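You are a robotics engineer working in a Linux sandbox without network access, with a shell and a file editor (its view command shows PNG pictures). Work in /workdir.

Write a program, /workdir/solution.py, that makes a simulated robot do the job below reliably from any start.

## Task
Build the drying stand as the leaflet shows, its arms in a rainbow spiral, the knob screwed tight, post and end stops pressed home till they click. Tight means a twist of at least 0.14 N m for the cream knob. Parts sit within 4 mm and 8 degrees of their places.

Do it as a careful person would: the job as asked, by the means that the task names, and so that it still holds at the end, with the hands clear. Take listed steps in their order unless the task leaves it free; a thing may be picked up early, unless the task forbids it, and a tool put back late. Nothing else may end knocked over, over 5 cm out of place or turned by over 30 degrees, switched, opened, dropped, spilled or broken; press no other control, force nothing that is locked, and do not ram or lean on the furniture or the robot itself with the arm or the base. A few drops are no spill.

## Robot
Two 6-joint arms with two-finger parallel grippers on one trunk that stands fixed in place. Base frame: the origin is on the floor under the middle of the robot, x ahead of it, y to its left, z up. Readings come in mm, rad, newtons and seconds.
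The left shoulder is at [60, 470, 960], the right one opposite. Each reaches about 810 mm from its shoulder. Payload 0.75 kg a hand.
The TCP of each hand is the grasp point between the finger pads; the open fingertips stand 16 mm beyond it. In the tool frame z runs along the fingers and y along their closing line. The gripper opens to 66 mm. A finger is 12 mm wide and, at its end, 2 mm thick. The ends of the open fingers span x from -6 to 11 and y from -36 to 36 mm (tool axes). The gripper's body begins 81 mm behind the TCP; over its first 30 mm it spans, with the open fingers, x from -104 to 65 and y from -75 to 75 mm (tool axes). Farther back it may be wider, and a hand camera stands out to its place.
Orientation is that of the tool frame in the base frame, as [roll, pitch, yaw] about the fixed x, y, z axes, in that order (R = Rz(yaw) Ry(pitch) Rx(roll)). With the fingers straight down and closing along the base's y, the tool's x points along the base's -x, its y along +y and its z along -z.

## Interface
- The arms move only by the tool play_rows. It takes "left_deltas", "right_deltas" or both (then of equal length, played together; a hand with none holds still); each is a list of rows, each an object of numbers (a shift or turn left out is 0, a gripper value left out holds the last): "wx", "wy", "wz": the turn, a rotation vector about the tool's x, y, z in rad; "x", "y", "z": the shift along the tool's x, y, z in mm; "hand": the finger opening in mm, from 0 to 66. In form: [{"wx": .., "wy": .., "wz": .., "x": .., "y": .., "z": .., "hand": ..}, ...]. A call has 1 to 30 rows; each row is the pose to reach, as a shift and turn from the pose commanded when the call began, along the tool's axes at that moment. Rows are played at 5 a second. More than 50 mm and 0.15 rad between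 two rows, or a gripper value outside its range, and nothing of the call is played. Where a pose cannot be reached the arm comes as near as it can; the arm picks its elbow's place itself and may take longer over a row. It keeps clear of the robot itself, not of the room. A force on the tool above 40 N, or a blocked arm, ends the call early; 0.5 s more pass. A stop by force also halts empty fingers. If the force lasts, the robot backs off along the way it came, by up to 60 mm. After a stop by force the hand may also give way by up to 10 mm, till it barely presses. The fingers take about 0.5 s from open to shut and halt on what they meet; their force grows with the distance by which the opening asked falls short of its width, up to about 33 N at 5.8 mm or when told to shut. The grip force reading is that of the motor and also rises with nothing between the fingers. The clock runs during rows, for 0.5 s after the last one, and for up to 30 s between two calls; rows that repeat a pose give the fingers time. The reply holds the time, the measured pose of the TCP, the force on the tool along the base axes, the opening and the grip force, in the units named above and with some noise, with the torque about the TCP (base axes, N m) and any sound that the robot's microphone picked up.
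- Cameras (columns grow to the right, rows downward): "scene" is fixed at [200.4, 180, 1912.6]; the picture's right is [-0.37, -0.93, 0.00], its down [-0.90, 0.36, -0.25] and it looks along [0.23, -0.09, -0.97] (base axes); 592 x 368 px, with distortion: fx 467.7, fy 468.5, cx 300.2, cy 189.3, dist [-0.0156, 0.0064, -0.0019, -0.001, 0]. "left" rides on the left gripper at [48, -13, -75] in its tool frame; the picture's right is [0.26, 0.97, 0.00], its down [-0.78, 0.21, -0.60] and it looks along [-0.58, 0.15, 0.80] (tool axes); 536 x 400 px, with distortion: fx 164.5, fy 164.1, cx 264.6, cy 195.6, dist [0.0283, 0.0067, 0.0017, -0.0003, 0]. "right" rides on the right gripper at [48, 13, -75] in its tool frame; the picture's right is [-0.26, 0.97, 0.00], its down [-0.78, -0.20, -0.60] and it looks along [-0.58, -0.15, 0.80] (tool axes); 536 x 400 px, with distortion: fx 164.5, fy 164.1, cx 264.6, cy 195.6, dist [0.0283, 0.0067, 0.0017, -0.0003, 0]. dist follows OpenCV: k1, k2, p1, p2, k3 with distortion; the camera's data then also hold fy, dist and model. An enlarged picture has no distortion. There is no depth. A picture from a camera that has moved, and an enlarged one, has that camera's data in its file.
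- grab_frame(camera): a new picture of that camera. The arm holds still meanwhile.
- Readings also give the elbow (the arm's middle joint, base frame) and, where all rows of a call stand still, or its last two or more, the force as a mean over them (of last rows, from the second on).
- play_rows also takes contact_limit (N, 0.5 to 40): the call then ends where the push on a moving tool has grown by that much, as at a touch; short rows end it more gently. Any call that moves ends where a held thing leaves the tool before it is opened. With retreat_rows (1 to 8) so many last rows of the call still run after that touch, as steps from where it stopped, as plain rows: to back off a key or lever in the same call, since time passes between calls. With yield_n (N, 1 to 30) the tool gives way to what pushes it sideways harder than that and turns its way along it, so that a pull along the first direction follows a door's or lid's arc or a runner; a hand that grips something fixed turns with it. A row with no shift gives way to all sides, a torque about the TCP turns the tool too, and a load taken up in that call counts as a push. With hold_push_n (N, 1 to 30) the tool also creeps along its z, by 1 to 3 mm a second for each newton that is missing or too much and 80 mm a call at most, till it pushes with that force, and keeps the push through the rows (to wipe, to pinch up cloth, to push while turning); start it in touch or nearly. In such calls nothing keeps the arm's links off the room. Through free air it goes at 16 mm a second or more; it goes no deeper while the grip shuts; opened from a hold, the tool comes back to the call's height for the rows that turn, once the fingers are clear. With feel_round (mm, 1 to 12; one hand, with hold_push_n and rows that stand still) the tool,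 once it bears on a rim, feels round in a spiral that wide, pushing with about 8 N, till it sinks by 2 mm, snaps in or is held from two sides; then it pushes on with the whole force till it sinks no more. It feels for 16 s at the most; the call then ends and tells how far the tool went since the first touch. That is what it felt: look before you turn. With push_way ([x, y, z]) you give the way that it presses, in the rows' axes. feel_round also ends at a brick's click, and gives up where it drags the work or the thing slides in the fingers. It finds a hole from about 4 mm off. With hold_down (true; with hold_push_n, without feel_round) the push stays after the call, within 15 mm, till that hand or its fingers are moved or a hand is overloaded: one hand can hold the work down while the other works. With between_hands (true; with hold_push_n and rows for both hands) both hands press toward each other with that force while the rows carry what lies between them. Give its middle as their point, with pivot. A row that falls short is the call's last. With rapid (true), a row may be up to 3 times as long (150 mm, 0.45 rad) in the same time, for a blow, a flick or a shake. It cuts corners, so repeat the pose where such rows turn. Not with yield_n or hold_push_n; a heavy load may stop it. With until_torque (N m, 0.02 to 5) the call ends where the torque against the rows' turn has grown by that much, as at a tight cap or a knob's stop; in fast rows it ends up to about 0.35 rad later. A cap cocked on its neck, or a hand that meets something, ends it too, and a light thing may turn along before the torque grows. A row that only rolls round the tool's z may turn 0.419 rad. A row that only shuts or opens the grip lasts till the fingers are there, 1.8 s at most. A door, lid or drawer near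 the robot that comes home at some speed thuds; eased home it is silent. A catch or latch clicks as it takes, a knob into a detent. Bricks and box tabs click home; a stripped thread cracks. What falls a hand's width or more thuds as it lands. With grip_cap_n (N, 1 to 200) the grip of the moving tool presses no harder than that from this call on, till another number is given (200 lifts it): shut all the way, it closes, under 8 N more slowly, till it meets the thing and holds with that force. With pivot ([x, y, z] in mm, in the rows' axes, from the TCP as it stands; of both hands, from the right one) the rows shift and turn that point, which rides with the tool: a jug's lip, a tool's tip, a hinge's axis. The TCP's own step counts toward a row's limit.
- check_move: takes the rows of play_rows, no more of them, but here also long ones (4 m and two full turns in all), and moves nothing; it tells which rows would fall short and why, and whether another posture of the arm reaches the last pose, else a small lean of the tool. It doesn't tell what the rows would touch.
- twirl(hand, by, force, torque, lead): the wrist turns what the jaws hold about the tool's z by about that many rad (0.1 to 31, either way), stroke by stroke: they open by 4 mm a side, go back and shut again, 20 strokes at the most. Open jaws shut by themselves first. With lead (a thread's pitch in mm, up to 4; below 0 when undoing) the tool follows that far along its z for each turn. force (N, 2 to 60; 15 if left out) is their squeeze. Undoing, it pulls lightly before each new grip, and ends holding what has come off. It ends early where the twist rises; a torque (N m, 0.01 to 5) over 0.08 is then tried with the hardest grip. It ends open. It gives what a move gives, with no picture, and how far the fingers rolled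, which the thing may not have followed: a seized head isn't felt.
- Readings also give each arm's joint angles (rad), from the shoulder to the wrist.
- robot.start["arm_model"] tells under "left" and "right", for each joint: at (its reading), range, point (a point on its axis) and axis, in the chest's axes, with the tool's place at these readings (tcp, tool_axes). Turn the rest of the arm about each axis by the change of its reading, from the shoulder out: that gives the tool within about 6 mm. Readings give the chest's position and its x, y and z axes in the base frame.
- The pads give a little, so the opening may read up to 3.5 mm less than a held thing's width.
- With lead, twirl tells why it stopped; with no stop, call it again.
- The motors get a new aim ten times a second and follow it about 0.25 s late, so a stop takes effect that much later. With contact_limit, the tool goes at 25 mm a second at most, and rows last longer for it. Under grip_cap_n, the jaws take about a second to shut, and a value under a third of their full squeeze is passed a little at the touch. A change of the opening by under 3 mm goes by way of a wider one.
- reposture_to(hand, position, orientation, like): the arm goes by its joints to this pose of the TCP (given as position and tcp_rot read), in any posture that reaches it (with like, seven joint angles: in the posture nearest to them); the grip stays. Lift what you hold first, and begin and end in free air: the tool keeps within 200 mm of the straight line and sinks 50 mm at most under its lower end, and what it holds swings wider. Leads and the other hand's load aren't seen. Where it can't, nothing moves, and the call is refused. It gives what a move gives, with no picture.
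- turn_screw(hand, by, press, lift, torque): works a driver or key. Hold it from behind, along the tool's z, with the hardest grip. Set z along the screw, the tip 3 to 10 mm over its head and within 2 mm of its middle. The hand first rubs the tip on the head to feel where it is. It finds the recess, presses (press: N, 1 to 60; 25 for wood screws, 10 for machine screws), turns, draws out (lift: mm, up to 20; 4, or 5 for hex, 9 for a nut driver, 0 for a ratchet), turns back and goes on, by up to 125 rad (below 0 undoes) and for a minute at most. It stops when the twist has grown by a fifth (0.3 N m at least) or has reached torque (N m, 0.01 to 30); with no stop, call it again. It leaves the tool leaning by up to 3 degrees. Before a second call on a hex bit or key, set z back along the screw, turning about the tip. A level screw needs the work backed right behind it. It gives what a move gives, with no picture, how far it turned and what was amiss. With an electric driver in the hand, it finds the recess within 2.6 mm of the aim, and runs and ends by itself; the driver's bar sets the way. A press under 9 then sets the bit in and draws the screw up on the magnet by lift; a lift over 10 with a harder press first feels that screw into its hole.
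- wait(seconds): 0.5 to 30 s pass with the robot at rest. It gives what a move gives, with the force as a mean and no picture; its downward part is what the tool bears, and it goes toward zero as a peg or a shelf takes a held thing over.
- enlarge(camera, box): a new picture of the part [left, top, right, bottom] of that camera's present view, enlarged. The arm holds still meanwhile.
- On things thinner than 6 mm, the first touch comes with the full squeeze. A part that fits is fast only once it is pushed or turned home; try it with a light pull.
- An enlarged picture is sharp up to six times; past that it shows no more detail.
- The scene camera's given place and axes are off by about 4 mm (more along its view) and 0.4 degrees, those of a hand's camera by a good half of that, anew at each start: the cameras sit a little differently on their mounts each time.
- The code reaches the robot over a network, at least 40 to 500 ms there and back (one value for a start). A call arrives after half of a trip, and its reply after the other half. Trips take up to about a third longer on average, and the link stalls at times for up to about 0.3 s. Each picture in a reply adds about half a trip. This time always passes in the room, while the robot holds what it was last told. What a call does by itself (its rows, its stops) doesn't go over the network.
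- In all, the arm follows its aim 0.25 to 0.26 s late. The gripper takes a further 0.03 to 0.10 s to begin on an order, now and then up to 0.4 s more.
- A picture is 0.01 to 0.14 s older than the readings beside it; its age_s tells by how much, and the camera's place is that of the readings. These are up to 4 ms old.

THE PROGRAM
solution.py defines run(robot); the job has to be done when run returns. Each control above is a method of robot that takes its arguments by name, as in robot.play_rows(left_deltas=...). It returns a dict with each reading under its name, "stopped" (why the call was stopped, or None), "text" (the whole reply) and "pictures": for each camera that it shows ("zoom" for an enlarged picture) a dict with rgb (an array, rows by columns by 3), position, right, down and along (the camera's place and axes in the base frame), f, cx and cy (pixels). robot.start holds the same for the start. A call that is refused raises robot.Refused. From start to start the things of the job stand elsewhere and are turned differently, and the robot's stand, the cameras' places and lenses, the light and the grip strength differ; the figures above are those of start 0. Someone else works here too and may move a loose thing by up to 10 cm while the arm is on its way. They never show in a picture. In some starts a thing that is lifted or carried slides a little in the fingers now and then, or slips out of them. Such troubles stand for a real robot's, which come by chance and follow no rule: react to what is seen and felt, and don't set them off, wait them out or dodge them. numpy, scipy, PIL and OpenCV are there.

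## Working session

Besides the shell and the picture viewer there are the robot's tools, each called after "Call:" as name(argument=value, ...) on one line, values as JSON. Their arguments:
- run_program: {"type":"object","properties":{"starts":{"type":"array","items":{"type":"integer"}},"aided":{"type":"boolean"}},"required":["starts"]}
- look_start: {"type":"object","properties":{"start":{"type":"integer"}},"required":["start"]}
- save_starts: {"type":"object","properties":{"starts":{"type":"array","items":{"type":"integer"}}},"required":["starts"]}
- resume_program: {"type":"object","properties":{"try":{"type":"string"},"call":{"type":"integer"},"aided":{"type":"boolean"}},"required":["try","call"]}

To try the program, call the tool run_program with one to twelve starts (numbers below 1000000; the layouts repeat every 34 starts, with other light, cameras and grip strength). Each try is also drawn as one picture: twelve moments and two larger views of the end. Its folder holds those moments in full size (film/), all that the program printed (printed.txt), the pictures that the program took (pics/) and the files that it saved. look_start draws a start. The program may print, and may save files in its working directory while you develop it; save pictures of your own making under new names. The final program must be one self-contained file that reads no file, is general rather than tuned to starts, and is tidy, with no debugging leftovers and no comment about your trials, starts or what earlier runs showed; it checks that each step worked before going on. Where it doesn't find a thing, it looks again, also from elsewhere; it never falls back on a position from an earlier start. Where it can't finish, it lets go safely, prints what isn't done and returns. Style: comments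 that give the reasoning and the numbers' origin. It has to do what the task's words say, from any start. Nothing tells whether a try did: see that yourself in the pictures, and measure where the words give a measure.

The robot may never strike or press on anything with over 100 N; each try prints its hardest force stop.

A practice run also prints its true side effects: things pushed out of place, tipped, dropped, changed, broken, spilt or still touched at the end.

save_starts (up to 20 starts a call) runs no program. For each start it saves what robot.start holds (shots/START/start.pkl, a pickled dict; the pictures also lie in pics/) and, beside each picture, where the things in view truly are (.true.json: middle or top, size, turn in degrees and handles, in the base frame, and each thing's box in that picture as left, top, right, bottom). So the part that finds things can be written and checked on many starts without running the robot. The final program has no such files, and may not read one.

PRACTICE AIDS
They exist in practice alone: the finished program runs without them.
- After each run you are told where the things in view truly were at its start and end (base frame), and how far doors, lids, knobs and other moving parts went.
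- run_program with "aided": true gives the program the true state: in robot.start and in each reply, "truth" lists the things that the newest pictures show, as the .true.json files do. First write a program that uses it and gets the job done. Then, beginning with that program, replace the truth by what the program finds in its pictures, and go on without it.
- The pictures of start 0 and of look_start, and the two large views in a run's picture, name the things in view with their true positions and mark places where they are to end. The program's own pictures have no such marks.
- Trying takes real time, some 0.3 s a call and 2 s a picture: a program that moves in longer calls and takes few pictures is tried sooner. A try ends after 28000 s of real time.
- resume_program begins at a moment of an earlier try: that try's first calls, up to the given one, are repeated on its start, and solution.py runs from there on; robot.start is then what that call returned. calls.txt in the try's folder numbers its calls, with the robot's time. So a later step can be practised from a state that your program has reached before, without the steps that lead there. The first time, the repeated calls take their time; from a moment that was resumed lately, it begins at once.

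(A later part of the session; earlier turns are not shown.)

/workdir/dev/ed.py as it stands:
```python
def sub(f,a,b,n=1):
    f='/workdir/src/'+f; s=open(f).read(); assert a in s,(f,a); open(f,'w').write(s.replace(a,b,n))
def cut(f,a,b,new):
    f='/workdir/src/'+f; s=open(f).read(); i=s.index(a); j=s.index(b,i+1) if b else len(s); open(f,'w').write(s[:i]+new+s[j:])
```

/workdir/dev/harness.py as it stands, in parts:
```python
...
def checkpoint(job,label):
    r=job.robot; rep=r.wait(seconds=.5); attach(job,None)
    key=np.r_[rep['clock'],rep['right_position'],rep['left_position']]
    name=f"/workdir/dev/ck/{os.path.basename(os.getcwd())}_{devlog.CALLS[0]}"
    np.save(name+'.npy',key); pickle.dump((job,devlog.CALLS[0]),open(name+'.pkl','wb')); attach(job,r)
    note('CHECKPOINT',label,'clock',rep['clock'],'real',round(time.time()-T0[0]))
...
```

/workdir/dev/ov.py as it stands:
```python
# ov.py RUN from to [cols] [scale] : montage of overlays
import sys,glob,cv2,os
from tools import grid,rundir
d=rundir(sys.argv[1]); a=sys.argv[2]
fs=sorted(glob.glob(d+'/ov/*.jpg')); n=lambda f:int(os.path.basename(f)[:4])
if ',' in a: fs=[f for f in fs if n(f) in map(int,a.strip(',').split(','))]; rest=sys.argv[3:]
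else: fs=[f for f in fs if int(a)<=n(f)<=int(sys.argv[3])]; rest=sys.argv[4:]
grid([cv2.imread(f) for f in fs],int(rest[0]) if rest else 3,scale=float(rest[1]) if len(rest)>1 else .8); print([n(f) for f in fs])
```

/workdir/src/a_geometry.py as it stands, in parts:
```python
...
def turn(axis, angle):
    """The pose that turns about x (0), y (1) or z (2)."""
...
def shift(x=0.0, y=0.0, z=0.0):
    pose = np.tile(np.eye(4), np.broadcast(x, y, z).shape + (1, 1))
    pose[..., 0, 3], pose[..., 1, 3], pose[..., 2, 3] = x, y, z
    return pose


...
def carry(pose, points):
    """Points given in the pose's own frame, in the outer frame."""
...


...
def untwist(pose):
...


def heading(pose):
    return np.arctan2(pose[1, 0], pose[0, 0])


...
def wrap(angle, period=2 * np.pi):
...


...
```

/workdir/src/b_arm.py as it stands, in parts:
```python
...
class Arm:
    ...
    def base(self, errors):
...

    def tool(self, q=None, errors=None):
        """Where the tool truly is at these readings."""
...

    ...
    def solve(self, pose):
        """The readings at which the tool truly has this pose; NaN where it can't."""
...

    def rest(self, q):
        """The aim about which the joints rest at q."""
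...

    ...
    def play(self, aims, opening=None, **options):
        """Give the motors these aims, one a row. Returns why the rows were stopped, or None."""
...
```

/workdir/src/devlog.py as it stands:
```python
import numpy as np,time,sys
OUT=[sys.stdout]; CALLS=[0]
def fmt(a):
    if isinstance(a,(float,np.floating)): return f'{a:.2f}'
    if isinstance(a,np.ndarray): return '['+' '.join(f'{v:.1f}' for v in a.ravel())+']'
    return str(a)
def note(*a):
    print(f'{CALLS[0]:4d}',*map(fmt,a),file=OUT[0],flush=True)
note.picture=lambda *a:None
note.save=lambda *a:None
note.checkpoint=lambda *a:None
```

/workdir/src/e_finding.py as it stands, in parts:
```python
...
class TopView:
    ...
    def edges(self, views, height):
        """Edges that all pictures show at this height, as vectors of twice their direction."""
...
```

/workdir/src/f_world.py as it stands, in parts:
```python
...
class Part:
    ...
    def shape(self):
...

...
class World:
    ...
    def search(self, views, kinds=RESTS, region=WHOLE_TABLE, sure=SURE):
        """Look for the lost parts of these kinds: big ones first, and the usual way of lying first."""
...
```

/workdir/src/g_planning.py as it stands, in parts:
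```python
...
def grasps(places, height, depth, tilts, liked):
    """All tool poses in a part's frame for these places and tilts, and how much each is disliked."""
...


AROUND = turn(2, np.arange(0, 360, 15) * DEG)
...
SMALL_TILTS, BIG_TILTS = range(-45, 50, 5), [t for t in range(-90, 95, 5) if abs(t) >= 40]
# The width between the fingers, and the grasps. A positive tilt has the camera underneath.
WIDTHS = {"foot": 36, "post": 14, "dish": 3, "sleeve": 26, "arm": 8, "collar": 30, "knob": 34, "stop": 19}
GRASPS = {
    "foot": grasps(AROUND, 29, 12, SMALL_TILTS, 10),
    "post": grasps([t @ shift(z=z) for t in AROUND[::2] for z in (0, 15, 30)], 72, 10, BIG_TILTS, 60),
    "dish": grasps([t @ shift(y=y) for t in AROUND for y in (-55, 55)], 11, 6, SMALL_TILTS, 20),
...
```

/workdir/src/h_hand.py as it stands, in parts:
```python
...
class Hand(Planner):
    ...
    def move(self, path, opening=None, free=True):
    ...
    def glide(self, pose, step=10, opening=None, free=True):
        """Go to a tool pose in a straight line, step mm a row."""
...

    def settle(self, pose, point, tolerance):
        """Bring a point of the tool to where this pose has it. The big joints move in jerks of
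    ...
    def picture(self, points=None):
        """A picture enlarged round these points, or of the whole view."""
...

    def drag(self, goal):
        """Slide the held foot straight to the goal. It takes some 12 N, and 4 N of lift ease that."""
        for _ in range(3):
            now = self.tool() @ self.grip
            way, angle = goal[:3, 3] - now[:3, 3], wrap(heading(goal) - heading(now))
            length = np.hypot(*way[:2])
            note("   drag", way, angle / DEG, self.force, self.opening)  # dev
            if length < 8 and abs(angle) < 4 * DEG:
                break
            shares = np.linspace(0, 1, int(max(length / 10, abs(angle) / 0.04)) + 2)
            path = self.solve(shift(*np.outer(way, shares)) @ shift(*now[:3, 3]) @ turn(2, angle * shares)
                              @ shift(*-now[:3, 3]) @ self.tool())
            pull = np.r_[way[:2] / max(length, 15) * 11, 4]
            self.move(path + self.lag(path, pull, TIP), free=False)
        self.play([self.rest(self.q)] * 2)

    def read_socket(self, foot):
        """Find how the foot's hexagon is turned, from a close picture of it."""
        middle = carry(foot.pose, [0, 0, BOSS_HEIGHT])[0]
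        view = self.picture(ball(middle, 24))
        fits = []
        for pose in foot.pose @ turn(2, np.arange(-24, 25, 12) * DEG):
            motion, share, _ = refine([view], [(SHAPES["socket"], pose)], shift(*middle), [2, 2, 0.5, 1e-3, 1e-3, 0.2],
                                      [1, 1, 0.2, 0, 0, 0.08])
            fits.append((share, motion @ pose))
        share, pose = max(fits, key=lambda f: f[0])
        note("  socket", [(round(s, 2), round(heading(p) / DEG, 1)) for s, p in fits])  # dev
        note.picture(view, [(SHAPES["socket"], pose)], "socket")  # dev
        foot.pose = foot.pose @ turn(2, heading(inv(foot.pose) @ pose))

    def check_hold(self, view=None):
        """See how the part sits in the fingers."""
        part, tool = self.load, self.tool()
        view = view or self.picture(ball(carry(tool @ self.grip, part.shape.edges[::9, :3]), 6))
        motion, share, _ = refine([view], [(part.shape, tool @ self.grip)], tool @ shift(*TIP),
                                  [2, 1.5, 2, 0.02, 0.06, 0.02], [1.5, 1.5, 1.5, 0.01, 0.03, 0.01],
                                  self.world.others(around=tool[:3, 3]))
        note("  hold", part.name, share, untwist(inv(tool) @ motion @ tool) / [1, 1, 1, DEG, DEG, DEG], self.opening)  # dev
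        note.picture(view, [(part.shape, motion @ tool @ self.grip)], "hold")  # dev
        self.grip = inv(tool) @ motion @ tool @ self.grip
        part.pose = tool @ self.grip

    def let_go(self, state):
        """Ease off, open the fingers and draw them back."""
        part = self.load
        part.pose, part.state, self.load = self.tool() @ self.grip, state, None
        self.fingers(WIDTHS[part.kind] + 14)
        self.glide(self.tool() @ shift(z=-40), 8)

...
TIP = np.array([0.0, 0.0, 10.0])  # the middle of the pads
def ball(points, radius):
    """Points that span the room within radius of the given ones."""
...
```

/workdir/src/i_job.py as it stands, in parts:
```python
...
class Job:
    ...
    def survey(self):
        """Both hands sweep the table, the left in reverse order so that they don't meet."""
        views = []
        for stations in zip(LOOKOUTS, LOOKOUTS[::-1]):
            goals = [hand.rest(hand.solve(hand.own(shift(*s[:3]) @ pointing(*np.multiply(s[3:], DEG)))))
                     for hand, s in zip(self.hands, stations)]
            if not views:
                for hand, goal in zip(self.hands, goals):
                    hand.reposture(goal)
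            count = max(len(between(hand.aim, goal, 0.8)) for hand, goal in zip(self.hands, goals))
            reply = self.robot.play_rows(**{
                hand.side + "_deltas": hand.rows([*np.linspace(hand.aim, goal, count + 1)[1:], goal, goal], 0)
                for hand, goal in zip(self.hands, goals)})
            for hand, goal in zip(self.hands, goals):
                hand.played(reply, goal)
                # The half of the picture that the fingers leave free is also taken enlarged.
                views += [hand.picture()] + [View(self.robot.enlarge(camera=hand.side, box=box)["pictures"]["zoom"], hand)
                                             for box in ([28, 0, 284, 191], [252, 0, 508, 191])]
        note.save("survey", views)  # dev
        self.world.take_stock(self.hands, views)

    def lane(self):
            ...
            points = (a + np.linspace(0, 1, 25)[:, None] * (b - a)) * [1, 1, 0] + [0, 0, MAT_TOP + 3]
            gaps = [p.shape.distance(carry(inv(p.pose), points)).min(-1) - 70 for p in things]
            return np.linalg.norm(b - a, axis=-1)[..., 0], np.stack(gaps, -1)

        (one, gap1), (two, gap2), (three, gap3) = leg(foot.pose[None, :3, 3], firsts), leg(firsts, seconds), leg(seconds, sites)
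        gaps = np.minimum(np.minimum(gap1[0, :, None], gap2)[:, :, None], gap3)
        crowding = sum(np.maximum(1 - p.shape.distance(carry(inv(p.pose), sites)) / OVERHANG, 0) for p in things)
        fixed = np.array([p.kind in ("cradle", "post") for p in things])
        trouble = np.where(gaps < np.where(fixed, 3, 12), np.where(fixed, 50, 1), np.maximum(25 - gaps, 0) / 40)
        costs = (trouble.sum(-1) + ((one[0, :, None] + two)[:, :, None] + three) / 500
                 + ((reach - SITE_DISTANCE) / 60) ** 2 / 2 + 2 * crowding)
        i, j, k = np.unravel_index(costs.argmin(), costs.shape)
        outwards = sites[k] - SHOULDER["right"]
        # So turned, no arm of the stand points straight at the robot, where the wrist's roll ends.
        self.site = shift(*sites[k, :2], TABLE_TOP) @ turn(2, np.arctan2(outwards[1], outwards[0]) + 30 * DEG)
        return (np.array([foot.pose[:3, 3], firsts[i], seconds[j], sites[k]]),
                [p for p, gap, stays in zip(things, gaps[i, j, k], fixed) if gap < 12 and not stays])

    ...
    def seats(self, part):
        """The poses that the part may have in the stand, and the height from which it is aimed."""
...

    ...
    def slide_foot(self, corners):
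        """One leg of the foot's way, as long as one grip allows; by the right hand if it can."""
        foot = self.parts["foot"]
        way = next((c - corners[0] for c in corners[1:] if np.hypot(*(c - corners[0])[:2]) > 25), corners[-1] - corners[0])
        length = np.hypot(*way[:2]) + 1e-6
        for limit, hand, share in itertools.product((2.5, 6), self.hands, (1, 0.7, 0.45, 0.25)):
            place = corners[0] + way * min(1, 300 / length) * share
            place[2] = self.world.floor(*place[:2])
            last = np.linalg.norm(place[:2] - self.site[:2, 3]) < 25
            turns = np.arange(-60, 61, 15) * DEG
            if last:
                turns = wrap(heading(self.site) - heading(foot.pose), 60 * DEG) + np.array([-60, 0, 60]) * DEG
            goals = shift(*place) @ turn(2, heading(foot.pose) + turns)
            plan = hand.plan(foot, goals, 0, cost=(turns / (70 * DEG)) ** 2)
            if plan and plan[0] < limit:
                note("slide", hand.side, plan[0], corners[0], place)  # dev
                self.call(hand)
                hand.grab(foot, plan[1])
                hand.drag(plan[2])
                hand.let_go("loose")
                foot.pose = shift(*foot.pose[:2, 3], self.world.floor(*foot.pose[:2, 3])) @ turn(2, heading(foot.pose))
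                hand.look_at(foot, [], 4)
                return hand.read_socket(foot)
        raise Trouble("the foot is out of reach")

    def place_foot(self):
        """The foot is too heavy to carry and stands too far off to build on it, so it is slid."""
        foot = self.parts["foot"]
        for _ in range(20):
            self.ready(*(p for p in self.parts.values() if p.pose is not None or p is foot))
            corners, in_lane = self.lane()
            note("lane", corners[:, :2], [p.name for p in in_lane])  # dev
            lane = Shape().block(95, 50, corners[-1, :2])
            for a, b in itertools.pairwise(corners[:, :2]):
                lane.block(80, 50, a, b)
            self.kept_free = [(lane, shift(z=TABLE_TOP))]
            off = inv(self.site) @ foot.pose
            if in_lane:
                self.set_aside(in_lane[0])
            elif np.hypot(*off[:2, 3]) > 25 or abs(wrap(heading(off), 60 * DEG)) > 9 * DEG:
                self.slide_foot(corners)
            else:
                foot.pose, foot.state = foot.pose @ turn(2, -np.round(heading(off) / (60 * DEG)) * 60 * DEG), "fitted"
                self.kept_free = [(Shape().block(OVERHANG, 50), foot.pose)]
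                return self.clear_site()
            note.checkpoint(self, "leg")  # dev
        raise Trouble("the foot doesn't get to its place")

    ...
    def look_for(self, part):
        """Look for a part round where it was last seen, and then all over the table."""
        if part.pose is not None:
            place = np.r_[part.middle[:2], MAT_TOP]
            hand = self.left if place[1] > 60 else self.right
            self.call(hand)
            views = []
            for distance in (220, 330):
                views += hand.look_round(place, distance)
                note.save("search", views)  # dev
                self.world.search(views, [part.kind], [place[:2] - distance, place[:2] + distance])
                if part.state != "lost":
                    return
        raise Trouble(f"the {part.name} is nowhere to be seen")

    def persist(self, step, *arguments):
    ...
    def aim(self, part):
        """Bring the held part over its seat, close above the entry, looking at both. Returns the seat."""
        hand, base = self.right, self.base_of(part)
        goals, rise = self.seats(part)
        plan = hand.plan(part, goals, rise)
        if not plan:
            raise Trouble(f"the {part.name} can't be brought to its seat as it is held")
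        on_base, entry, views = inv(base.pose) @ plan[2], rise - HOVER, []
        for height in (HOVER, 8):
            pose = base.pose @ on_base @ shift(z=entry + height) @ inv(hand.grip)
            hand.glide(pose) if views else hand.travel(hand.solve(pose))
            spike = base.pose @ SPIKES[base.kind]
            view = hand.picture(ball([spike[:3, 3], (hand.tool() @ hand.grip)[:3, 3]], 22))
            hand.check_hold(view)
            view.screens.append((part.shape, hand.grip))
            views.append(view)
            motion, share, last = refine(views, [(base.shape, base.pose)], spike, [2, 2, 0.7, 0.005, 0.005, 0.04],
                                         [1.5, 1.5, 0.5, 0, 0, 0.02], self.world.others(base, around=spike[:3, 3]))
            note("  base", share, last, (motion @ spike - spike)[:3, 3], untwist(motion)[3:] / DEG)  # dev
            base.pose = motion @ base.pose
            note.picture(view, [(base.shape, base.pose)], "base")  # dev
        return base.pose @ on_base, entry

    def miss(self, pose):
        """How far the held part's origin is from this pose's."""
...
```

```bash
cd /workdir/dev; cat > /tmp/e.py <<'E'
from ed import *
sub('g_planning.py','"foot": 36','"foot": 34')
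sub('g_planning.py','for t in AROUND[::2] for z in (0, 15, 30)]','for t in AROUND[2::4] for z in (0, 15, 30)]')
cut('h_hand.py','    def drag(','    def read_socket','''    def drag(self, goal):
        """Slide the held foot straight to the goal. That takes some 12 N. The aim leads by half of
        it, as the foot slips on in jerks; what is still missing then is added."""
        now = self.tool() @ self.grip
        way, angle = goal[:3, 3] - now[:3, 3], wrap(heading(goal) - heading(now))
        length = np.hypot(*way[:2]) + 1e-6
        shares = np.linspace(0, 1, int(max(length / 10, abs(angle) / 0.04)) + 2)
        path = self.solve(shift(*np.outer(way, shares)) @ shift(*now[:3, 3]) @ turn(2, angle * shares)
                          @ shift(*-now[:3, 3]) @ self.tool())
        self.move(path + self.lag(path, np.r_[way[:2] / length * 6, 3], TIP), free=False)
        missing = (goal - self.tool() @ self.grip)[:2, 3] @ way[:2] / length
        note("   drag", way, angle / DEG, self.force, self.opening, missing)  # dev
        if missing > 6:
            more = self.solve(shift(*way / length * min(missing, 25)) @ self.tool()) - self.q
            self.play(self.aim + np.outer([0.3, 0.6, 0.9, 0.9], np.nan_to_num(more)))
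        self.play([self.rest(self.q)] * 2)

''')
sub('i_job.py','''        outwards = sites[k] - SHOULDER["right"]
        # So turned, no arm of the stand points straight at the robot, where the wrist's roll ends.
        self.site = shift(*sites[k, :2], TABLE_TOP) @ turn(2, np.arctan2(outwards[1], outwards[0]) + 30 * DEG)
''','''        self.site = shift(*sites[k, :2], TABLE_TOP)
''')
sub('i_job.py','''            last = np.linalg.norm(place[:2] - self.site[:2, 3]) < 25
            turns = np.arange(-60, 61, 15) * DEG
            if last:
                turns = wrap(heading(self.site) - heading(foot.pose), 60 * DEG) + np.array([-60, 0, 60]) * DEG
''','''            turns = np.arange(-60, 61, 15) * DEG
''')
sub('i_job.py',"np.hypot(*off[:2, 3]) > 25 or abs(wrap(heading(off), 60 * DEG)) > 9 * DEG:","np.hypot(*off[:2, 3]) > 25:")
sub('i_job.py','''                foot.pose, foot.state = foot.pose @ turn(2, -np.round(heading(off) / (60 * DEG)) * 60 * DEG), "fitted"
''','''                self.site, foot.state = foot.pose, "fitted"
''')
sub('i_job.py','np.where(fixed, 3, 12)','np.where(fixed, 8, 12)')
E
python3 /tmp/e.py
cat > script.py <<'E'
from harness import *
def script(job):
    P=job.parts; R=job.right
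    if job.world.mat is None:
        job.survey(); note.checkpoint(job,'surveyed')
    if P['foot'].state!='fitted':
        job.persist(job.place_foot); note.checkpoint(job,'foot')
    job.persist(job.fetch,P['post']); note.checkpoint(job,'post held')
    seat,entry=job.aim(P['post']); note.checkpoint(job,'post aimed')
E
grep -n "" ../runs/016_start0/calls.txt | sed -n '190,198p' | cut -c1-150
```

```text
190:190 267.6 s play_rows
191:191 269.4 s play_rows
192:192 269.4 s enlarge
193:193 269.6 s enlarge
194:194 270.7 s wait
195:195 272.5 s play_rows
196:196 272.6 s enlarge
197:197 274.3 s play_rows
198:198 274.4 s enlargeTraceback (most recent call last):
  File "/tmp/e.py", line 1, in <module>
    from ed import *
ModuleNotFoundError: No module named 'ed'
```

```bash
cd /workdir/dev; cp ed.py /tmp/ed.py; python3 /tmp/e.py; cat ../solution.py
```

```text
import sys
sys.path[:0]=['/workdir/src','/workdir/dev']
from harness import run
```

Call:
resume_program(try="016_start0", call=194)

```text
start 0: the program ran to its end; ended at 422 s after 93 calls; force stops 0; side effects: none; picture: runs/017_start0/film.png
truly, at the start (base frame, mm): cream stand foot middle [545.0, 40.0, 756.0], turned -90.0 degrees; white drip dish middle [549.0, 419.0, 745.0], turned 91.0 degrees; white sleeve middle [566.0, 222.0, 766.0], turned -96.0 degrees; red stand arm middle [445.0, -230.0, 747.0], turned -90.0 degrees; orange stand arm middle [371.0, 400.0, 747.0], turned 90.0 degrees; yellow stand arm middle [510.0, -230.0, 747.0], turned -90.0 degrees; green stand arm middle [458.0, 178.0, 747.0], turned -179.0 degrees; blue stand arm middle [374.0, -164.0, 747.0], turned -86.0 degrees; purple stand arm middle [445.0, 310.0, 747.0], turned 90.0 degrees; steel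 collar middle [581.0, -85.0, 740.0], turned -52.0 degrees; steel post middle [380.0, 33.0, 755.0], turned 176.0 degrees; white end stop middle [585.0, -160.0, 746.0], turned -90.0 degrees; white end stop middle [585.0, -210.0, 746.0], turned -90.0 degrees; white end stop middle [585.0, -260.0, 746.0], turned -90.0 degrees; white end stop middle [645.0, -160.0, 746.0], turned -90.0 degrees; white end stop middle [645.0, -210.0, 746.0], turned -90.0 degrees
truly, at the end (base frame, mm): cream stand foot middle [467.0, -511.0, 750.0], turned -106.0 degrees; white drip dish middle [549.0, 419.0, 745.0], turned 91.0 degrees; white sleeve middle [566.0, 222.0, 766.0], turned -96.0 degrees; red stand arm middle [413.0, -654.0, 741.0], turned 1.0 degrees; orange stand arm middle [371.0, 400.0, 747.0], turned 90.0 degrees; yellow stand arm middle [585.0, -608.0, 741.0], turned 61.0 degrees; green stand arm middle [458.0, 178.0, 747.0], turned -179.0 degrees; blue stand arm middle [374.0, -164.0, 747.0], turned -86.0 degrees; purple stand arm middle [445.0, 310.0, 747.0], turned 90.0 degrees; steel collar middle [581.0, -85.0, 740.0], turned -52.0 degrees; steel post middle [371.0, 32.0, 755.0], turned 170.0 degrees; white end stop middle [585.0, -160.0, 746.0], turned -90.0 degrees; white end stop middle [645.0, -160.0, 746.0], turned -90.0 degrees; black work mat middle [510.0, 40.0, 733.0], turned -90.0 degrees; post rest middle [372.0, 39.0, 742.0], turned -94.0 degrees; yellow sock middle [555.0, 594.0, 755.0], its own corners (two of the hem, then the upper outer ends) [[577.0, 622.0, 737.0], [548.0, 546.0, 738.0], [561.0, 547.0, 746.0], [499.0, 569.0, 752.0]], the middle of its top edge [552.0, 620.0, 762.0], 31% lying open
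EXC Trouble(Trouble('the post is nowhere to be seen'))
```

```bash
cd /workdir/dev; ./lg 017 0 999 'move' | head -70; grep -c "" ../runs/017_start0/calls.txt; sed -n '192,200p' ../runs/017_start0/calls.txt; grep "found\|rejected" ../runs/017_start0/log.txt | head; python3 ov.py 017 0 999
```

```text
 194 RESUMED /workdir/dev/ck/016_start0_194.npy 0.60
 194 lane [465.3 -512.5 465.3 -512.5 465.3 -512.5 466.2 -511.3] []
 195 CHECKPOINT foot clock 272.40 real 1
 195 fetch post 20.96 None
 197   look_at post 0.42 0.42 [-2.1 -1.0 -2.3] [0.6 -1.2 -0.2]
 197 TROUBLE the post is not where it was
 215 TROUBLE the post is nowhere to be seen
 233 TROUBLE the post is nowhere to be seen
 251 TROUBLE the post is nowhere to be seen
 269 TROUBLE the post is nowhere to be seen
 287 TROUBLE the post is nowhere to be seen
 287 Traceback (most recent call last):
  File "/workdir/dev/harness.py", line 49, in run
    import script; script.script(job)
  File "/workdir/dev/script.py", line 8, in script
    job.persist(job.fetch,P['post']); note.checkpoint(job,'post held')
  File "/workdir/src/i_job.py", line 263, in persist
    raise Trouble(last)
a_geometry.Trouble: the post is nowhere to be seen
 287 END real 132 clock 421.80
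287
192 269.4 s enlarge
193 269.6 s enlarge
194 270.7 s wait
195 272.4 s wait
196 280.4 s play_rows
197 280.4 s enlarge
198 282.7 s play_rows
199 282.8 s grab_frame
200 282.9 s enlarge
 215 rejected post 0.51 [319.3 97.7 745.0]
 215 rejected post 0.49 [319.5 85.4 743.0]
 215 rejected post 0.44 [319.4 61.3 738.2]
 224 rejected post 0.45 [322.1 0.5 736.6]
 224 rejected post 0.42 [322.0 17.8 737.2]
 233 rejected post 0.48 [322.4 335.7 737.2]
 233 rejected post 0.45 [317.1 316.8 732.4]
 242 rejected post 0.47 [319.7 22.2 734.8]
 242 rejected post 0.45 [322.2 -7.3 736.7]
 251 rejected post 0.49 [319.4 318.1 734.3]
[197]
```

View /tmp/a.png

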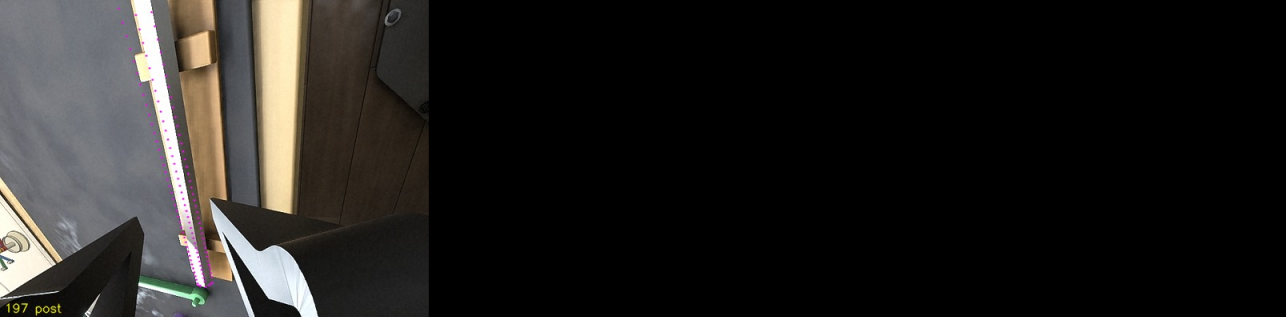

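```bash
cd /workdir/dev; cat > /tmp/e.py <<'E'
from ed import *
sub('g_planning.py','for t in AROUND[2::4] for z in (0, 15, 30)]','for t in AROUND[::2] for z in (0, 15, 30)]')
sub('i_job.py','''            views = []
            for distance in (220, 330):''','''            views, kinds = [], [part.kind]
            if part.kind == "post":  # it may have gone along with its cradle
                self.parts["cradle"].state, kinds = "lost", ["cradle", "post"]
            for distance in (220, 330):''')
sub('i_job.py','self.world.search(views, [part.kind], [','self.world.search(views, kinds, [')
E
python3 /tmp/e.py
```

```text
(no output)
```

Call:
resume_program(try="016_start0", call=194)

```text
start 0: the program ran to its end; ended at 323 s after 30 calls; force stops 0; side effects: stand post is still touched; picture: runs/018_start0/film.png
truly, at the start (base frame, mm): cream stand foot middle [545.0, 40.0, 756.0], turned -90.0 degrees; white drip dish middle [549.0, 419.0, 745.0], turned 91.0 degrees; white sleeve middle [566.0, 222.0, 766.0], turned -96.0 degrees; red stand arm middle [445.0, -230.0, 747.0], turned -90.0 degrees; orange stand arm middle [371.0, 400.0, 747.0], turned 90.0 degrees; yellow stand arm middle [510.0, -230.0, 747.0], turned -90.0 degrees; green stand arm middle [458.0, 178.0, 747.0], turned -179.0 degrees; blue stand arm middle [374.0, -164.0, 747.0], turned -86.0 degrees; purple stand arm middle [445.0, 310.0, 747.0], turned 90.0 degrees; steel collar middle [581.0, -85.0, 740.0], turned -52.0 degrees; steel post middle [380.0, 33.0, 755.0], turned 176.0 degrees; white end stop middle [585.0, -160.0, 746.0], turned -90.0 degrees; white end stop middle [585.0, -210.0, 746.0], turned -90.0 degrees; white end stop middle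 [585.0, -260.0, 746.0], turned -90.0 degrees; white end stop middle [645.0, -160.0, 746.0], turned -90.0 degrees; white end stop middle [645.0, -210.0, 746.0], turned -90.0 degrees
truly, at the end (base frame, mm): cream stand foot middle [467.0, -511.0, 750.0], turned -106.0 degrees; white drip dish middle [549.0, 419.0, 745.0], turned 91.0 degrees; white sleeve middle [566.0, 222.0, 766.0], turned -96.0 degrees; red stand arm middle [413.0, -654.0, 741.0], turned 1.0 degrees; orange stand arm middle [371.0, 400.0, 747.0], turned 90.0 degrees; yellow stand arm middle [585.0, -608.0, 741.0], turned 61.0 degrees; green stand arm middle [458.0, 178.0, 747.0], turned -179.0 degrees; blue stand arm middle [374.0, -164.0, 747.0], turned -86.0 degrees; purple stand arm middle [445.0, 310.0, 747.0], turned 90.0 degrees; steel collar middle [581.0, -85.0, 740.0], turned -52.0 degrees; steel post middle [468.0, -512.0, 884.0], turned 74.0 degrees; white end stop middle [585.0, -160.0, 746.0], turned -90.0 degrees; white end stop middle [585.0, -210.0, 746.0], turned -90.0 degrees; white end stop middle [585.0, -260.0, 746.0], turned -90.0 degrees; white end stop middle [645.0, -160.0, 746.0], turned -90.0 degrees; white end stop middle [645.0, -210.0, 746.0], turned -90.0 degrees
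```

```bash
cd /workdir/dev; ./lg 018 0 999 'move' | head -70; grep "found\|rejected" ../runs/018_start0/log.txt | head; python3 ov.py 018 0 999
```

```text
 194 RESUMED /workdir/dev/ck/016_start0_194.npy 0.60
 194 lane [465.3 -512.5 465.3 -512.5 465.3 -512.5 466.2 -511.3] []
 195 CHECKPOINT foot clock 272.30 real 1
 195 fetch post 1.03 None
 197   look_at post 0.33 0.33 [1.0 -4.6 2.5] [-0.2 0.8 1.1]
 197 TROUBLE the post is not where it was
 206 fetch post 1.19 None
 209   look_at post 0.86 0.86 [0.1 -1.5 -0.3] [0.7 -0.1 -0.1]
 211   look_at post 0.84 0.84 [0.1 0.1 0.1] [-0.2 -0.1 0.0]
 212    settle [-1.4 1.4 -0.1]
 213    settle [-0.1 0.9 -0.5]
 214   look_at post 0.85 0.84 [0.0 0.5 0.1] [-0.3 -0.0 0.0]
 215   closed 15.10
 217   hold post 0.85 [0.7 -1.0 0.8 -0.2 0.0 0.2] 15.10
 218 CHECKPOINT post held clock 310.20 real 27
 221   hold post 0.83 [-0.1 2.0 -0.7 -0.1 -0.1 0.2] 15.10
 221   base 0.60 0.60 [-0.2 -0.3 0.0] [0.9 0.3 -0.0]
 223   hold post 0.87 [-0.1 -0.1 -0.2 0.1 -0.0 0.1] 15.10
 223   base 0.60 0.68 [-1.0 0.4 0.8] [-0.6 -0.4 1.4]
 224 CHECKPOINT post aimed clock 322.90 real 37
 224 END real 37 clock 322.90
 206 found cradle 0.72 [371.5 36.3 736.6] 0.14
 206 found post 0.80 [378.5 136.7 754.2] 89.96
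 206 rejected post 0.76 [365.0 -54.8 754.4]
[197, 209, 211, 214, 217, 221, 223]
```

View /tmp/a.png

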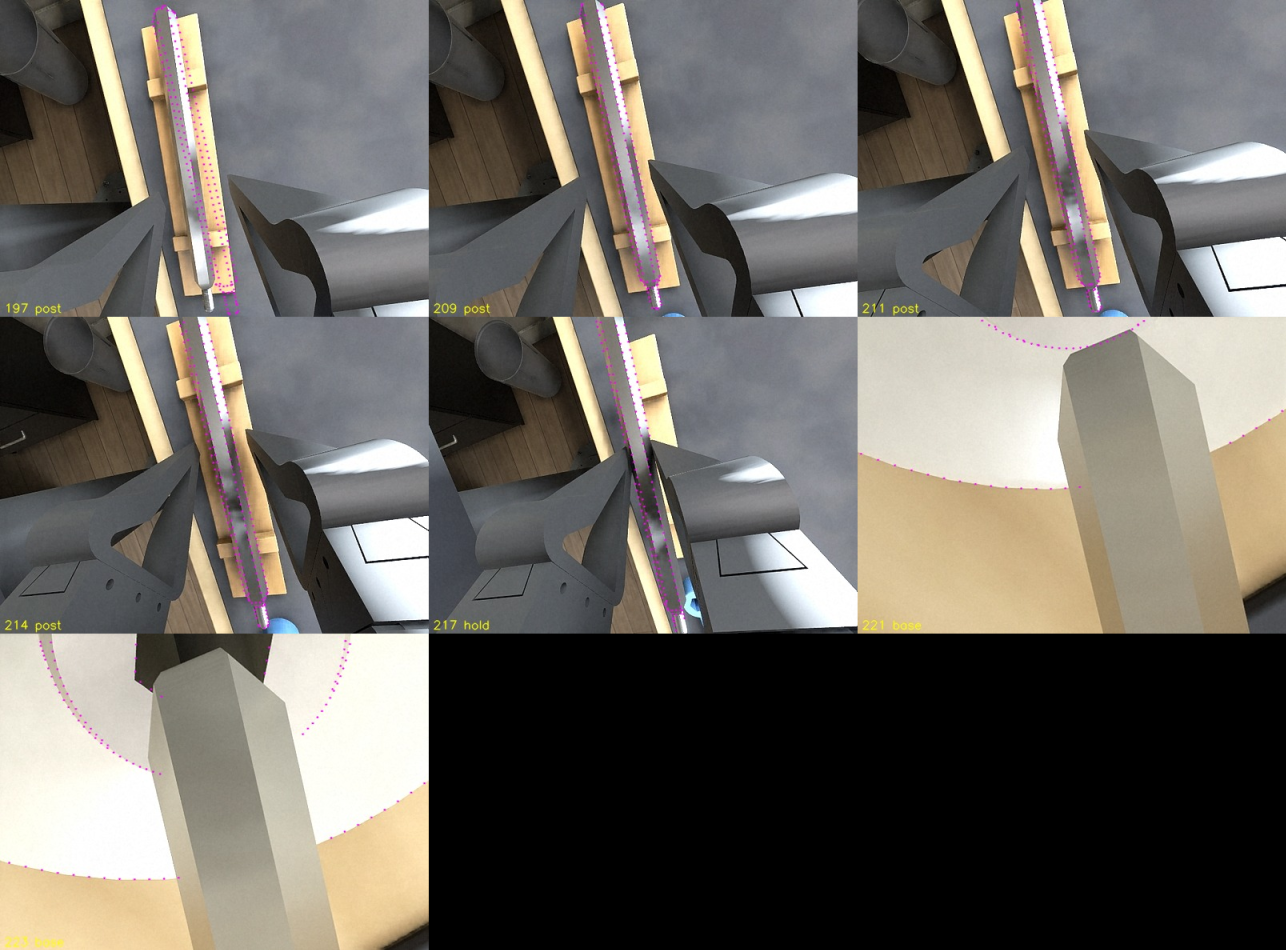

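```bash
cd /workdir/dev; cat > /tmp/e.py <<'E'
from ed import *
sub('g_planning.py','grasps([t @ shift(z=z) for t in AROUND[::2] for z in (0, 15, 30)], 72, 10, BIG_TILTS, 60)','grasps(AROUND[::2], 68, 10, BIG_TILTS, 60)')
sub('i_job.py','note.picture(view, [(base.shape, base.pose)], "base")','note.picture(view, [(base.shape, base.pose), (part.shape, part.pose)], "base")')
E
python3 /tmp/e.py; python3 t21.py 2>&1 | cut -c1-330
```

```text
0 17 [red r0.9] [yel r1.3] <l 487,-7> <r 477,-127> <r 476,-367> <r 466,-512> pos:1.2t55 [dis l0.9] dis:0.6t30 [sle l0.8] sle:1.8t55 red:0.1t-15 [ora l2.1] ora:0.8t-25 yel:0.3t-10 [gre l2.3] gre:1.3t-20 blu:0.4t-15 [pur l2.2] pur:0.7t-10 col:1.4t25 kno:0.4t15 red:0.1t10 ora:0.5t20 yel:0.1t5 gre:1.8t30 blu:0.3t10 pur:1.0t25
1 23 [red r0.6] [yel r1.4] [blu r1.6] <l 508,-73> <r 478,-123> <r 419,-363> <r 429,-583> [yel r0.2] pos:1.5t55 [dis l0.9] dis:0.6t30 [sle l0.9] sle:2.8t55 red:0.6t-15 [ora l1.9] ora:0.8t-20 yel:0.1t-10 [gre l2.1] gre:0.7t10 blu:1.1t5 [pur l1.9] pur:0.8t-20 col:0.1t0 kno:0.4t15 red:1.0t20 ora:0.6t20 yel:0.1t5 gre:2.1t30 blu:0.3t1
2 25 [col r0.2] [red r0.9] [yel r0.7] <r 391,-68> <r 385,-308> <r 458,-501> pos:1.5t55 [dis l0.2] dis:0.6t30 [sle l1.0] sle:2.4t55 red:1.3t-15 [ora l1.4] ora:0.9t-25 yel:0.4t-20 [gre l0.6] gre:0.4t5 blu:0.3t-15 [pur l0.7] pur:0.3t5 col:0.1t-10 kno:0.0t0 red:0.7t20 ora:0.1t5 yel:0.3t15 gre:0.0t0 blu:0.2t10 pur:0.0t0
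3 18 [col r0.1] [red r1.0] [yel r1.6] <r 509,-60> <r 464,-356> <r 454,-419> <r 442,-614> pos:1.1t60 [dis l0.9] dis:0.7t30 sleeve:NONE red:0.6t-15 [ora l2.0] ora:2.9t-10 yel:0.6t-20 [gre l2.2] gre:1.2t-20 blu:0.7t0 [pur l2.4] pur:1.0t-10 col:0.0t0 kno:2.4t15 red:0.7t20 ora:0.6t15 yel:0.1t5 gre:1.1t25 blu:0.0t5 pur:0.7t20
5 21 [red r0.5] [yel r1.1] <r 428,-125> <r 428,-365> <r 418,-585> pos:1.9t60 [dis l0.4] dis:0.7t30 [sle l1.1] sle:2.6t55 red:0.3t-15 [ora l1.2] ora:0.6t10 yel:0.2t0 [gre l1.3] gre:0.5t5 blu:0.5t-15 [pur l1.3] pur:0.6t-15 col:0.1t10 kno:0.1t10 red:0.3t10 ora:0.0t-5 yel:0.0t0 gre:0.3t15 blu:0.6t20 pur:0.0t5
8 21 [red r0.5] [yel r0.6] <l 381,-75> <r 380,-315> <r 470,-485> pos:1.6t60 [dis l0.3] dis:0.6t30 sleeve:NONE red:0.8t-15 [ora l1.0] ora:0.9t10 yel:0.2t-20 [gre l0.6] gre:0.1t0 blu:0.2t-10 [pur l1.2] pur:0.7t0 [col l4.3] col:0.0t0 kno:0.0t0 red:0.7t20 ora:0.1t5 yel:0.2t10 gre:0.0t0 blu:0.6t10 pur:0.0t0
11 25 [col r0.2] [red r0.7] [yel r1.4] [blu r0.8] <r 432,-161> <r 396,-402> <r 450,-621> pos:1.6t60 [dis l0.2] dis:0.6t30 sle:6.0t55 red:1.8t-15 [ora l1.5] [ora r1.0] ora:0.4t-5 yel:0.1t-10 [gre l1.3] gre:0.6t5 blu:0.4t-15 [pur l1.6] pur:0.7t15 col:0.0t0 kno:1.6t0 red:0.0t0 ora:0.0t0 yel:0.0t0 gre:0.5t20 blu:0.3t10 pur:0.2t10
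14 22 [col r0.2] [red r0.8] [yel r0.9] <r 448,-175> <r 369,-455> <r 400,-675> [red r0.1] pos:2.0t55 [dis l0.2] dis:0.7t30 [sle l1.4] sle:2.4t55 red:0.5t-15 [ora l1.3] ora:0.7t-15 yel:0.4t5 [gre l1.1] gre:0.5t5 blu:0.1t-10 [pur l1.2] pur:0.7t-20 col:0.0t0 kno:0.0t0 red:0.0t0 ora:0.0t0 yel:0.1t5 gre:0.3t15 blu:0.0t0 pur:0.0t0
17 23 [col r0.1] [red r1.0] [yel r1.3] <r 428,-163> <r 431,-403> <r 443,-597> [red r0.2] pos:1.8t60 [dis l0.3] dis:0.6t30 sle:3.7t55 red:0.5t-15 [ora l1.4] ora:0.6t10 yel:0.5t-20 [gre l1.2] gre:0.5t5 blu:0.5t-15 [pur l1.3] pur:0.6t-10 col:0.0t0 kno:1.5t0 red:0.2t10 ora:0.0t0 yel:0.2t10 gre:0.0t5 blu:0.4t15 pur:0.0t0
19 21 [col r0.0] [red r1.3] [yel r1.7] <r 497,-84> <r 487,-124> <r 464,-364> <r 461,-559> [red r0.6] pos:1.4t55 [dis l0.8] dis:0.6t30 red:0.4t-15 [ora l2.1] [ora r1.1] ora:0.4t-5 yel:1.7t15 [gre l2.1] gre:1.6t-20 blu:0.4t-15 [pur l2.3] pur:1.1t15 col:0.0t0 kno:0.4t15 red:2.1t30 ora:1.3t25 yel:1.0t25 gre:0.1t5 blu:0.3t15 pur:0.9t
```

Call:
resume_program(try="016_start0", call=194)

```text
start 0: the program ran to its end; ended at 323 s after 29 calls; force stops 0; side effects: stand post is still touched; picture: runs/019_start0/film.png
truly, at the start (base frame, mm): cream stand foot middle [545.0, 40.0, 756.0], turned -90.0 degrees; white drip dish middle [549.0, 419.0, 745.0], turned 91.0 degrees; white sleeve middle [566.0, 222.0, 766.0], turned -96.0 degrees; red stand arm middle [445.0, -230.0, 747.0], turned -90.0 degrees; orange stand arm middle [371.0, 400.0, 747.0], turned 90.0 degrees; yellow stand arm middle [510.0, -230.0, 747.0], turned -90.0 degrees; green stand arm middle [458.0, 178.0, 747.0], turned -179.0 degrees; blue stand arm middle [374.0, -164.0, 747.0], turned -86.0 degrees; purple stand arm middle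 [445.0, 310.0, 747.0], turned 90.0 degrees; steel collar middle [581.0, -85.0, 740.0], turned -52.0 degrees; steel post middle [380.0, 33.0, 755.0], turned 176.0 degrees; white end stop middle [585.0, -160.0, 746.0], turned -90.0 degrees; white end stop middle [585.0, -210.0, 746.0], turned -90.0 degrees; white end stop middle [585.0, -260.0, 746.0], turned -90.0 degrees; white end stop middle [645.0, -160.0, 746.0], turned -90.0 degrees; white end stop middle [645.0, -210.0, 746.0], turned -90.0 degrees
truly, at the end (base frame, mm): cream stand foot middle [467.0, -511.0, 750.0], turned -106.0 degrees; white drip dish middle [549.0, 419.0, 745.0], turned 91.0 degrees; white sleeve middle [566.0, 222.0, 766.0], turned -96.0 degrees; red stand arm middle [413.0, -654.0, 741.0], turned 1.0 degrees; orange stand arm middle [371.0, 400.0, 747.0], turned 90.0 degrees; yellow stand arm middle [585.0, -608.0, 741.0], turned 61.0 degrees; green stand arm middle [458.0, 178.0, 747.0], turned -179.0 degrees; blue stand arm middle [374.0, -164.0, 747.0], turned -86.0 degrees; purple stand arm middle [445.0, 310.0, 747.0], turned 90.0 degrees; steel collar middle [581.0, -85.0, 740.0], turned -52.0 degrees; steel post middle [468.0, -509.0, 885.0], turned 74.0 degrees; white end stop middle [585.0, -160.0, 746.0], turned -90.0 degrees; white end stop middle [585.0, -210.0, 746.0], turned -90.0 degrees; white end stop middle [585.0, -260.0, 746.0], turned -90.0 degrees; white end stop middle [645.0, -160.0, 746.0], turned -90.0 degrees; white end stop middle [645.0, -210.0, 746.0], turned -90.0 degrees
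```

```bash
cd /workdir/dev; ./lg 019 206 999 'move' | head -70; python3 ov.py 019 214 999 2 1
```

```text
 206 fetch post 1.30 None
 209   look_at post 0.85 0.85 [0.3 -1.0 -0.1] [0.1 -0.3 0.0]
 211   look_at post 0.85 0.84 [-0.1 -0.4 -0.1] [0.4 -0.2 -0.0]
 212    settle [-0.3 0.7 -1.5]
 213   look_at post 0.84 0.85 [-0.0 0.1 0.1] [-0.1 0.0 0.0]
 214   closed 15.10
 216   hold post 0.83 [0.1 -0.9 -0.1 0.2 -0.1 -0.4] 15.10
 217 CHECKPOINT post held clock 310.10 real 28
 220   hold post 0.83 [1.4 2.1 -0.2 0.0 -1.2 0.2] 15.10
 220   base 0.85 0.85 [-0.9 0.9 0.0] [0.2 -0.1 0.2]
 222   hold post 0.80 [-0.5 -0.1 0.3 -0.1 0.2 -0.0] 15.10
 222   base 0.77 0.76 [0.1 0.1 0.0] [0.0 0.0 -0.2]
 223 CHECKPOINT post aimed clock 323.30 real 37
 223 END real 37 clock 323.30
[216, 220, 222]
```

View /tmp/a.png

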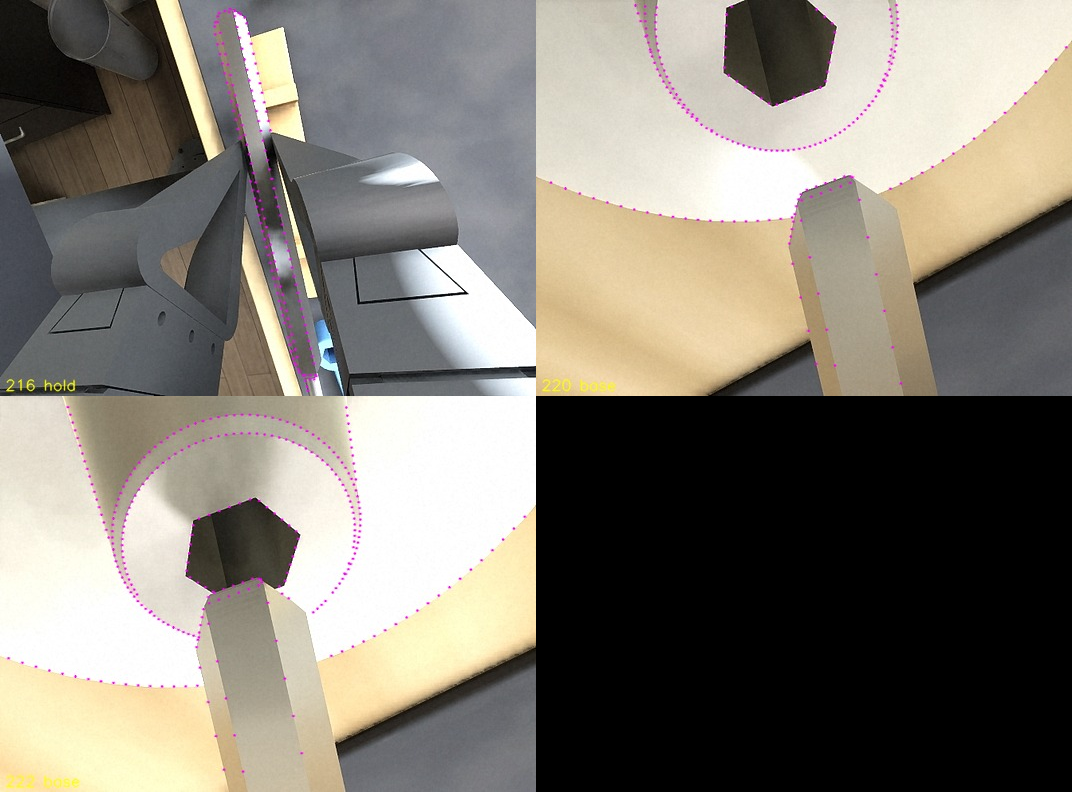

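```bash
cd /workdir/dev; cat > /tmp/e.py <<'E'
from ed import *
sub('h_hand.py','''        part, tool = self.load, self.tool()
        view = view or self.picture(ball(carry(tool @ self.grip, part.shape.edges[::9, :3]), 6))
''','''        part = self.load
        view = view or self.picture(ball(carry(self.tool() @ self.grip, part.shape.edges[::9, :3]), 6))
        tool = self.tool(view.q)
''')
E
python3 /tmp/e.py
cat > script.py <<'E'
from harness import *
def script(job):
    P=job.parts; R=job.right; part=P['post']; base=P['foot']
    seat=job.seats(part)[0]; seat=seat[np.argmin([np.abs(untwist(inv(s)@R.tool()@R.grip)[3:]).sum() for s in seat])]; entry=25
    def show(l):
        note(l,job.miss(seat),untwist(inv(seat)@R.tool()@R.grip)[3:]/DEG,'F',R.force,'lag',(R.aim-R.rest(R.q))*1000)
    def look():
        v=R.picture(ball((seat@shift(z=entry))[:3,3],22)); R.check_hold(v); note.picture(v,[(base.shape,base.pose),(part.shape,part.pose)],'')
    show('start')
    pose=lambda h:seat@shift(z=entry+h)@inv(R.grip)
    R.settle(pose(2.5),R.grip[:3,3],0.4); show('settled'); look(); show('looked')
    R.settle(pose(2.5),R.grip[:3,3],0.4); show('settled')
    for h in (-2,-6,-12,-20,-28,-34):
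        R.glide(pose(h),3,free=False); show(h); look()
    note.checkpoint(job,'in')
E
```

```text
(no output)
```

Call:
resume_program(try="019_start0", call=223)

```text
start 0: the program ran to its end; ended at 348 s after 28 calls; force stops 0; side effects: stand post is still touched; picture: runs/020_start0/film.png
truly, at the start (base frame, mm): cream stand foot middle [545.0, 40.0, 756.0], turned -90.0 degrees; white drip dish middle [549.0, 419.0, 745.0], turned 91.0 degrees; white sleeve middle [566.0, 222.0, 766.0], turned -96.0 degrees; red stand arm middle [445.0, -230.0, 747.0], turned -90.0 degrees; orange stand arm middle [371.0, 400.0, 747.0], turned 90.0 degrees; yellow stand arm middle [510.0, -230.0, 747.0], turned -90.0 degrees; green stand arm middle [458.0, 178.0, 747.0], turned -179.0 degrees; blue stand arm middle [374.0, -164.0, 747.0], turned -86.0 degrees; purple stand arm middle [445.0, 310.0, 747.0], turned 90.0 degrees; steel collar middle [581.0, -85.0, 740.0], turned -52.0 degrees; steel post middle [380.0, 33.0, 755.0], turned 176.0 degrees; white end stop middle [585.0, -160.0, 746.0], turned -90.0 degrees; white end stop middle [585.0, -210.0, 746.0], turned -90.0 degrees; white end stop middle [585.0, -260.0, 746.0], turned -90.0 degrees; white end stop middle [645.0, -160.0, 746.0], turned -90.0 degrees; white end stop middle [645.0, -210.0, 746.0], turned -90.0 degrees
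truly, at the end (base frame, mm): cream stand foot middle [467.0, -511.0, 750.0], turned -106.0 degrees; white drip dish middle [549.0, 419.0, 745.0], turned 91.0 degrees; white sleeve middle [566.0, 222.0, 766.0], turned -96.0 degrees; red stand arm middle [413.0, -654.0, 741.0], turned 1.0 degrees; orange stand arm middle [371.0, 400.0, 747.0], turned 90.0 degrees; yellow stand arm middle [585.0, -608.0, 741.0], turned 61.0 degrees; green stand arm middle [458.0, 178.0, 747.0], turned -179.0 degrees; blue stand arm middle [374.0, -164.0, 747.0], turned -86.0 degrees; purple stand arm middle [445.0, 310.0, 747.0], turned 90.0 degrees; steel collar middle [581.0, -85.0, 740.0], turned -52.0 degrees; steel post middle [467.0, -511.0, 853.0], turned 74.0 degrees; white end stop middle [585.0, -160.0, 746.0], turned -90.0 degrees; white end stop middle [585.0, -210.0, 746.0], turned -90.0 degrees; white end stop middle [585.0, -260.0, 746.0], turned -90.0 degrees; white end stop middle [645.0, -160.0, 746.0], turned -90.0 degrees; white end stop middle [645.0, -210.0, 746.0], turned -90.0 degrees
```

```bash
cd /workdir/dev; ./lg 020 206 999 'move' | head -70; python3 ov.py 020 214 999 4 .6
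```

```text
 223 RESUMED /workdir/dev/ck/019_start0_223.npy 0.20
 223 start [0.6 -2.0 34.0] [-0.3 0.7 0.2] F [-3.9 2.2 1.7] lag [4.5 12.4 -5.9 7.1 0.3 -5.4]
 223    settle [-0.6 1.8 -6.5]
 224    settle [-0.2 -0.6 0.4]
 225    settle [1.0 0.7 2.1]
 226    settle [1.4 -1.6 0.7]
 227    settle [-0.1 0.1 1.8]
 228    settle [-0.2 0.1 1.8]
 229    settle [0.7 -0.4 2.3]
 230 settled [0.3 -1.0 24.3] [0.0 0.6 -0.6] F [3.4 -1.9 -1.9] lag [0.7 -1.6 1.5 3.6 1.0 -0.5]
 231   hold post 0.72 [4.0 -0.1 -0.2 1.4 -3.3 -0.6] 15.10
 231 looked [2.5 0.3 21.4] [-1.2 -2.7 -1.4] F [3.4 -1.9 -1.9] lag [0.7 -1.6 1.5 3.6 1.0 -0.5]
 231    settle [-2.5 -0.5 6.1]
 232    settle [2.6 -0.8 1.8]
 233    settle [-0.8 0.6 -0.1]
 234    settle [0.7 -0.8 -0.2]
 235    settle [0.6 -0.5 0.2]
 236    settle [0.3 0.4 1.3]
 237    settle [0.3 0.3 1.3]
 238 settled [-1.3 -0.1 25.7] [-0.2 0.3 -0.1] F [1.9 -1.8 -2.2] lag [0.1 -0.7 -1.6 7.4 5.2 0.1]
 239 -2 [-0.0 -0.5 23.0] [-0.2 0.2 0.1] F [-3.5 2.0 1.1] lag [-1.1 11.1 -7.9 3.9 4.1 -2.4]
 240   hold post 0.79 [-3.2 -0.9 0.4 -1.3 3.2 0.6] 15.10
 241 -6 [0.7 -1.4 19.8] [-0.0 0.5 -0.1] F [1.4 -0.1 1.1] lag [-5.9 14.1 9.5 7.6 6.7 -13.0]
 242   hold post 0.80 [-0.3 -0.0 0.4 -0.0 0.4 0.0] 15.10
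 243 -12 [0.5 -1.2 13.6] [-0.3 0.0 -0.1] F [-1.5 1.0 1.5] lag [-2.1 11.5 -1.9 1.7 2.8 -1.1]
 244   hold post 0.71 [-0.2 -0.1 0.2 -0.0 0.3 0.1] 15.10
 245 -20 [0.8 -1.1 5.4] [-0.2 0.3 0.0] F [-2.2 1.7 1.7] lag [-1.0 12.5 -6.0 4.7 1.9 -4.9]
 246   hold post 0.76 [0.2 0.0 -0.2 -0.0 -0.5 -0.1] 15.10
 247 REPLY play_rows None ['heard: snap']
 247 -28 [1.5 -1.5 0.8] [-0.5 -0.1 -0.1] F [-2.5 -1.7 4.8] lag [6.6 18.1 -0.8 0.8 -5.4 -3.8]
 248   hold post 0.76 [-0.1 -0.2 0.1 -0.5 -0.0 0.3] 15.10
 249 -34 [1.8 -0.9 0.5] [-0.3 -0.7 -0.0] F [-3.8 -2.1 15.2] lag [7.8 26.0 10.4 -0.0 -21.8 -13.2]
 250   hold post 0.77 [0.1 0.1 -0.2 -0.2 0.0 0.1] 15.10
 251 CHECKPOINT in clock 347.60 real 19
 251 END real 19 clock 347.60
[231, 240, 242, 244, 246, 248, 250]
```

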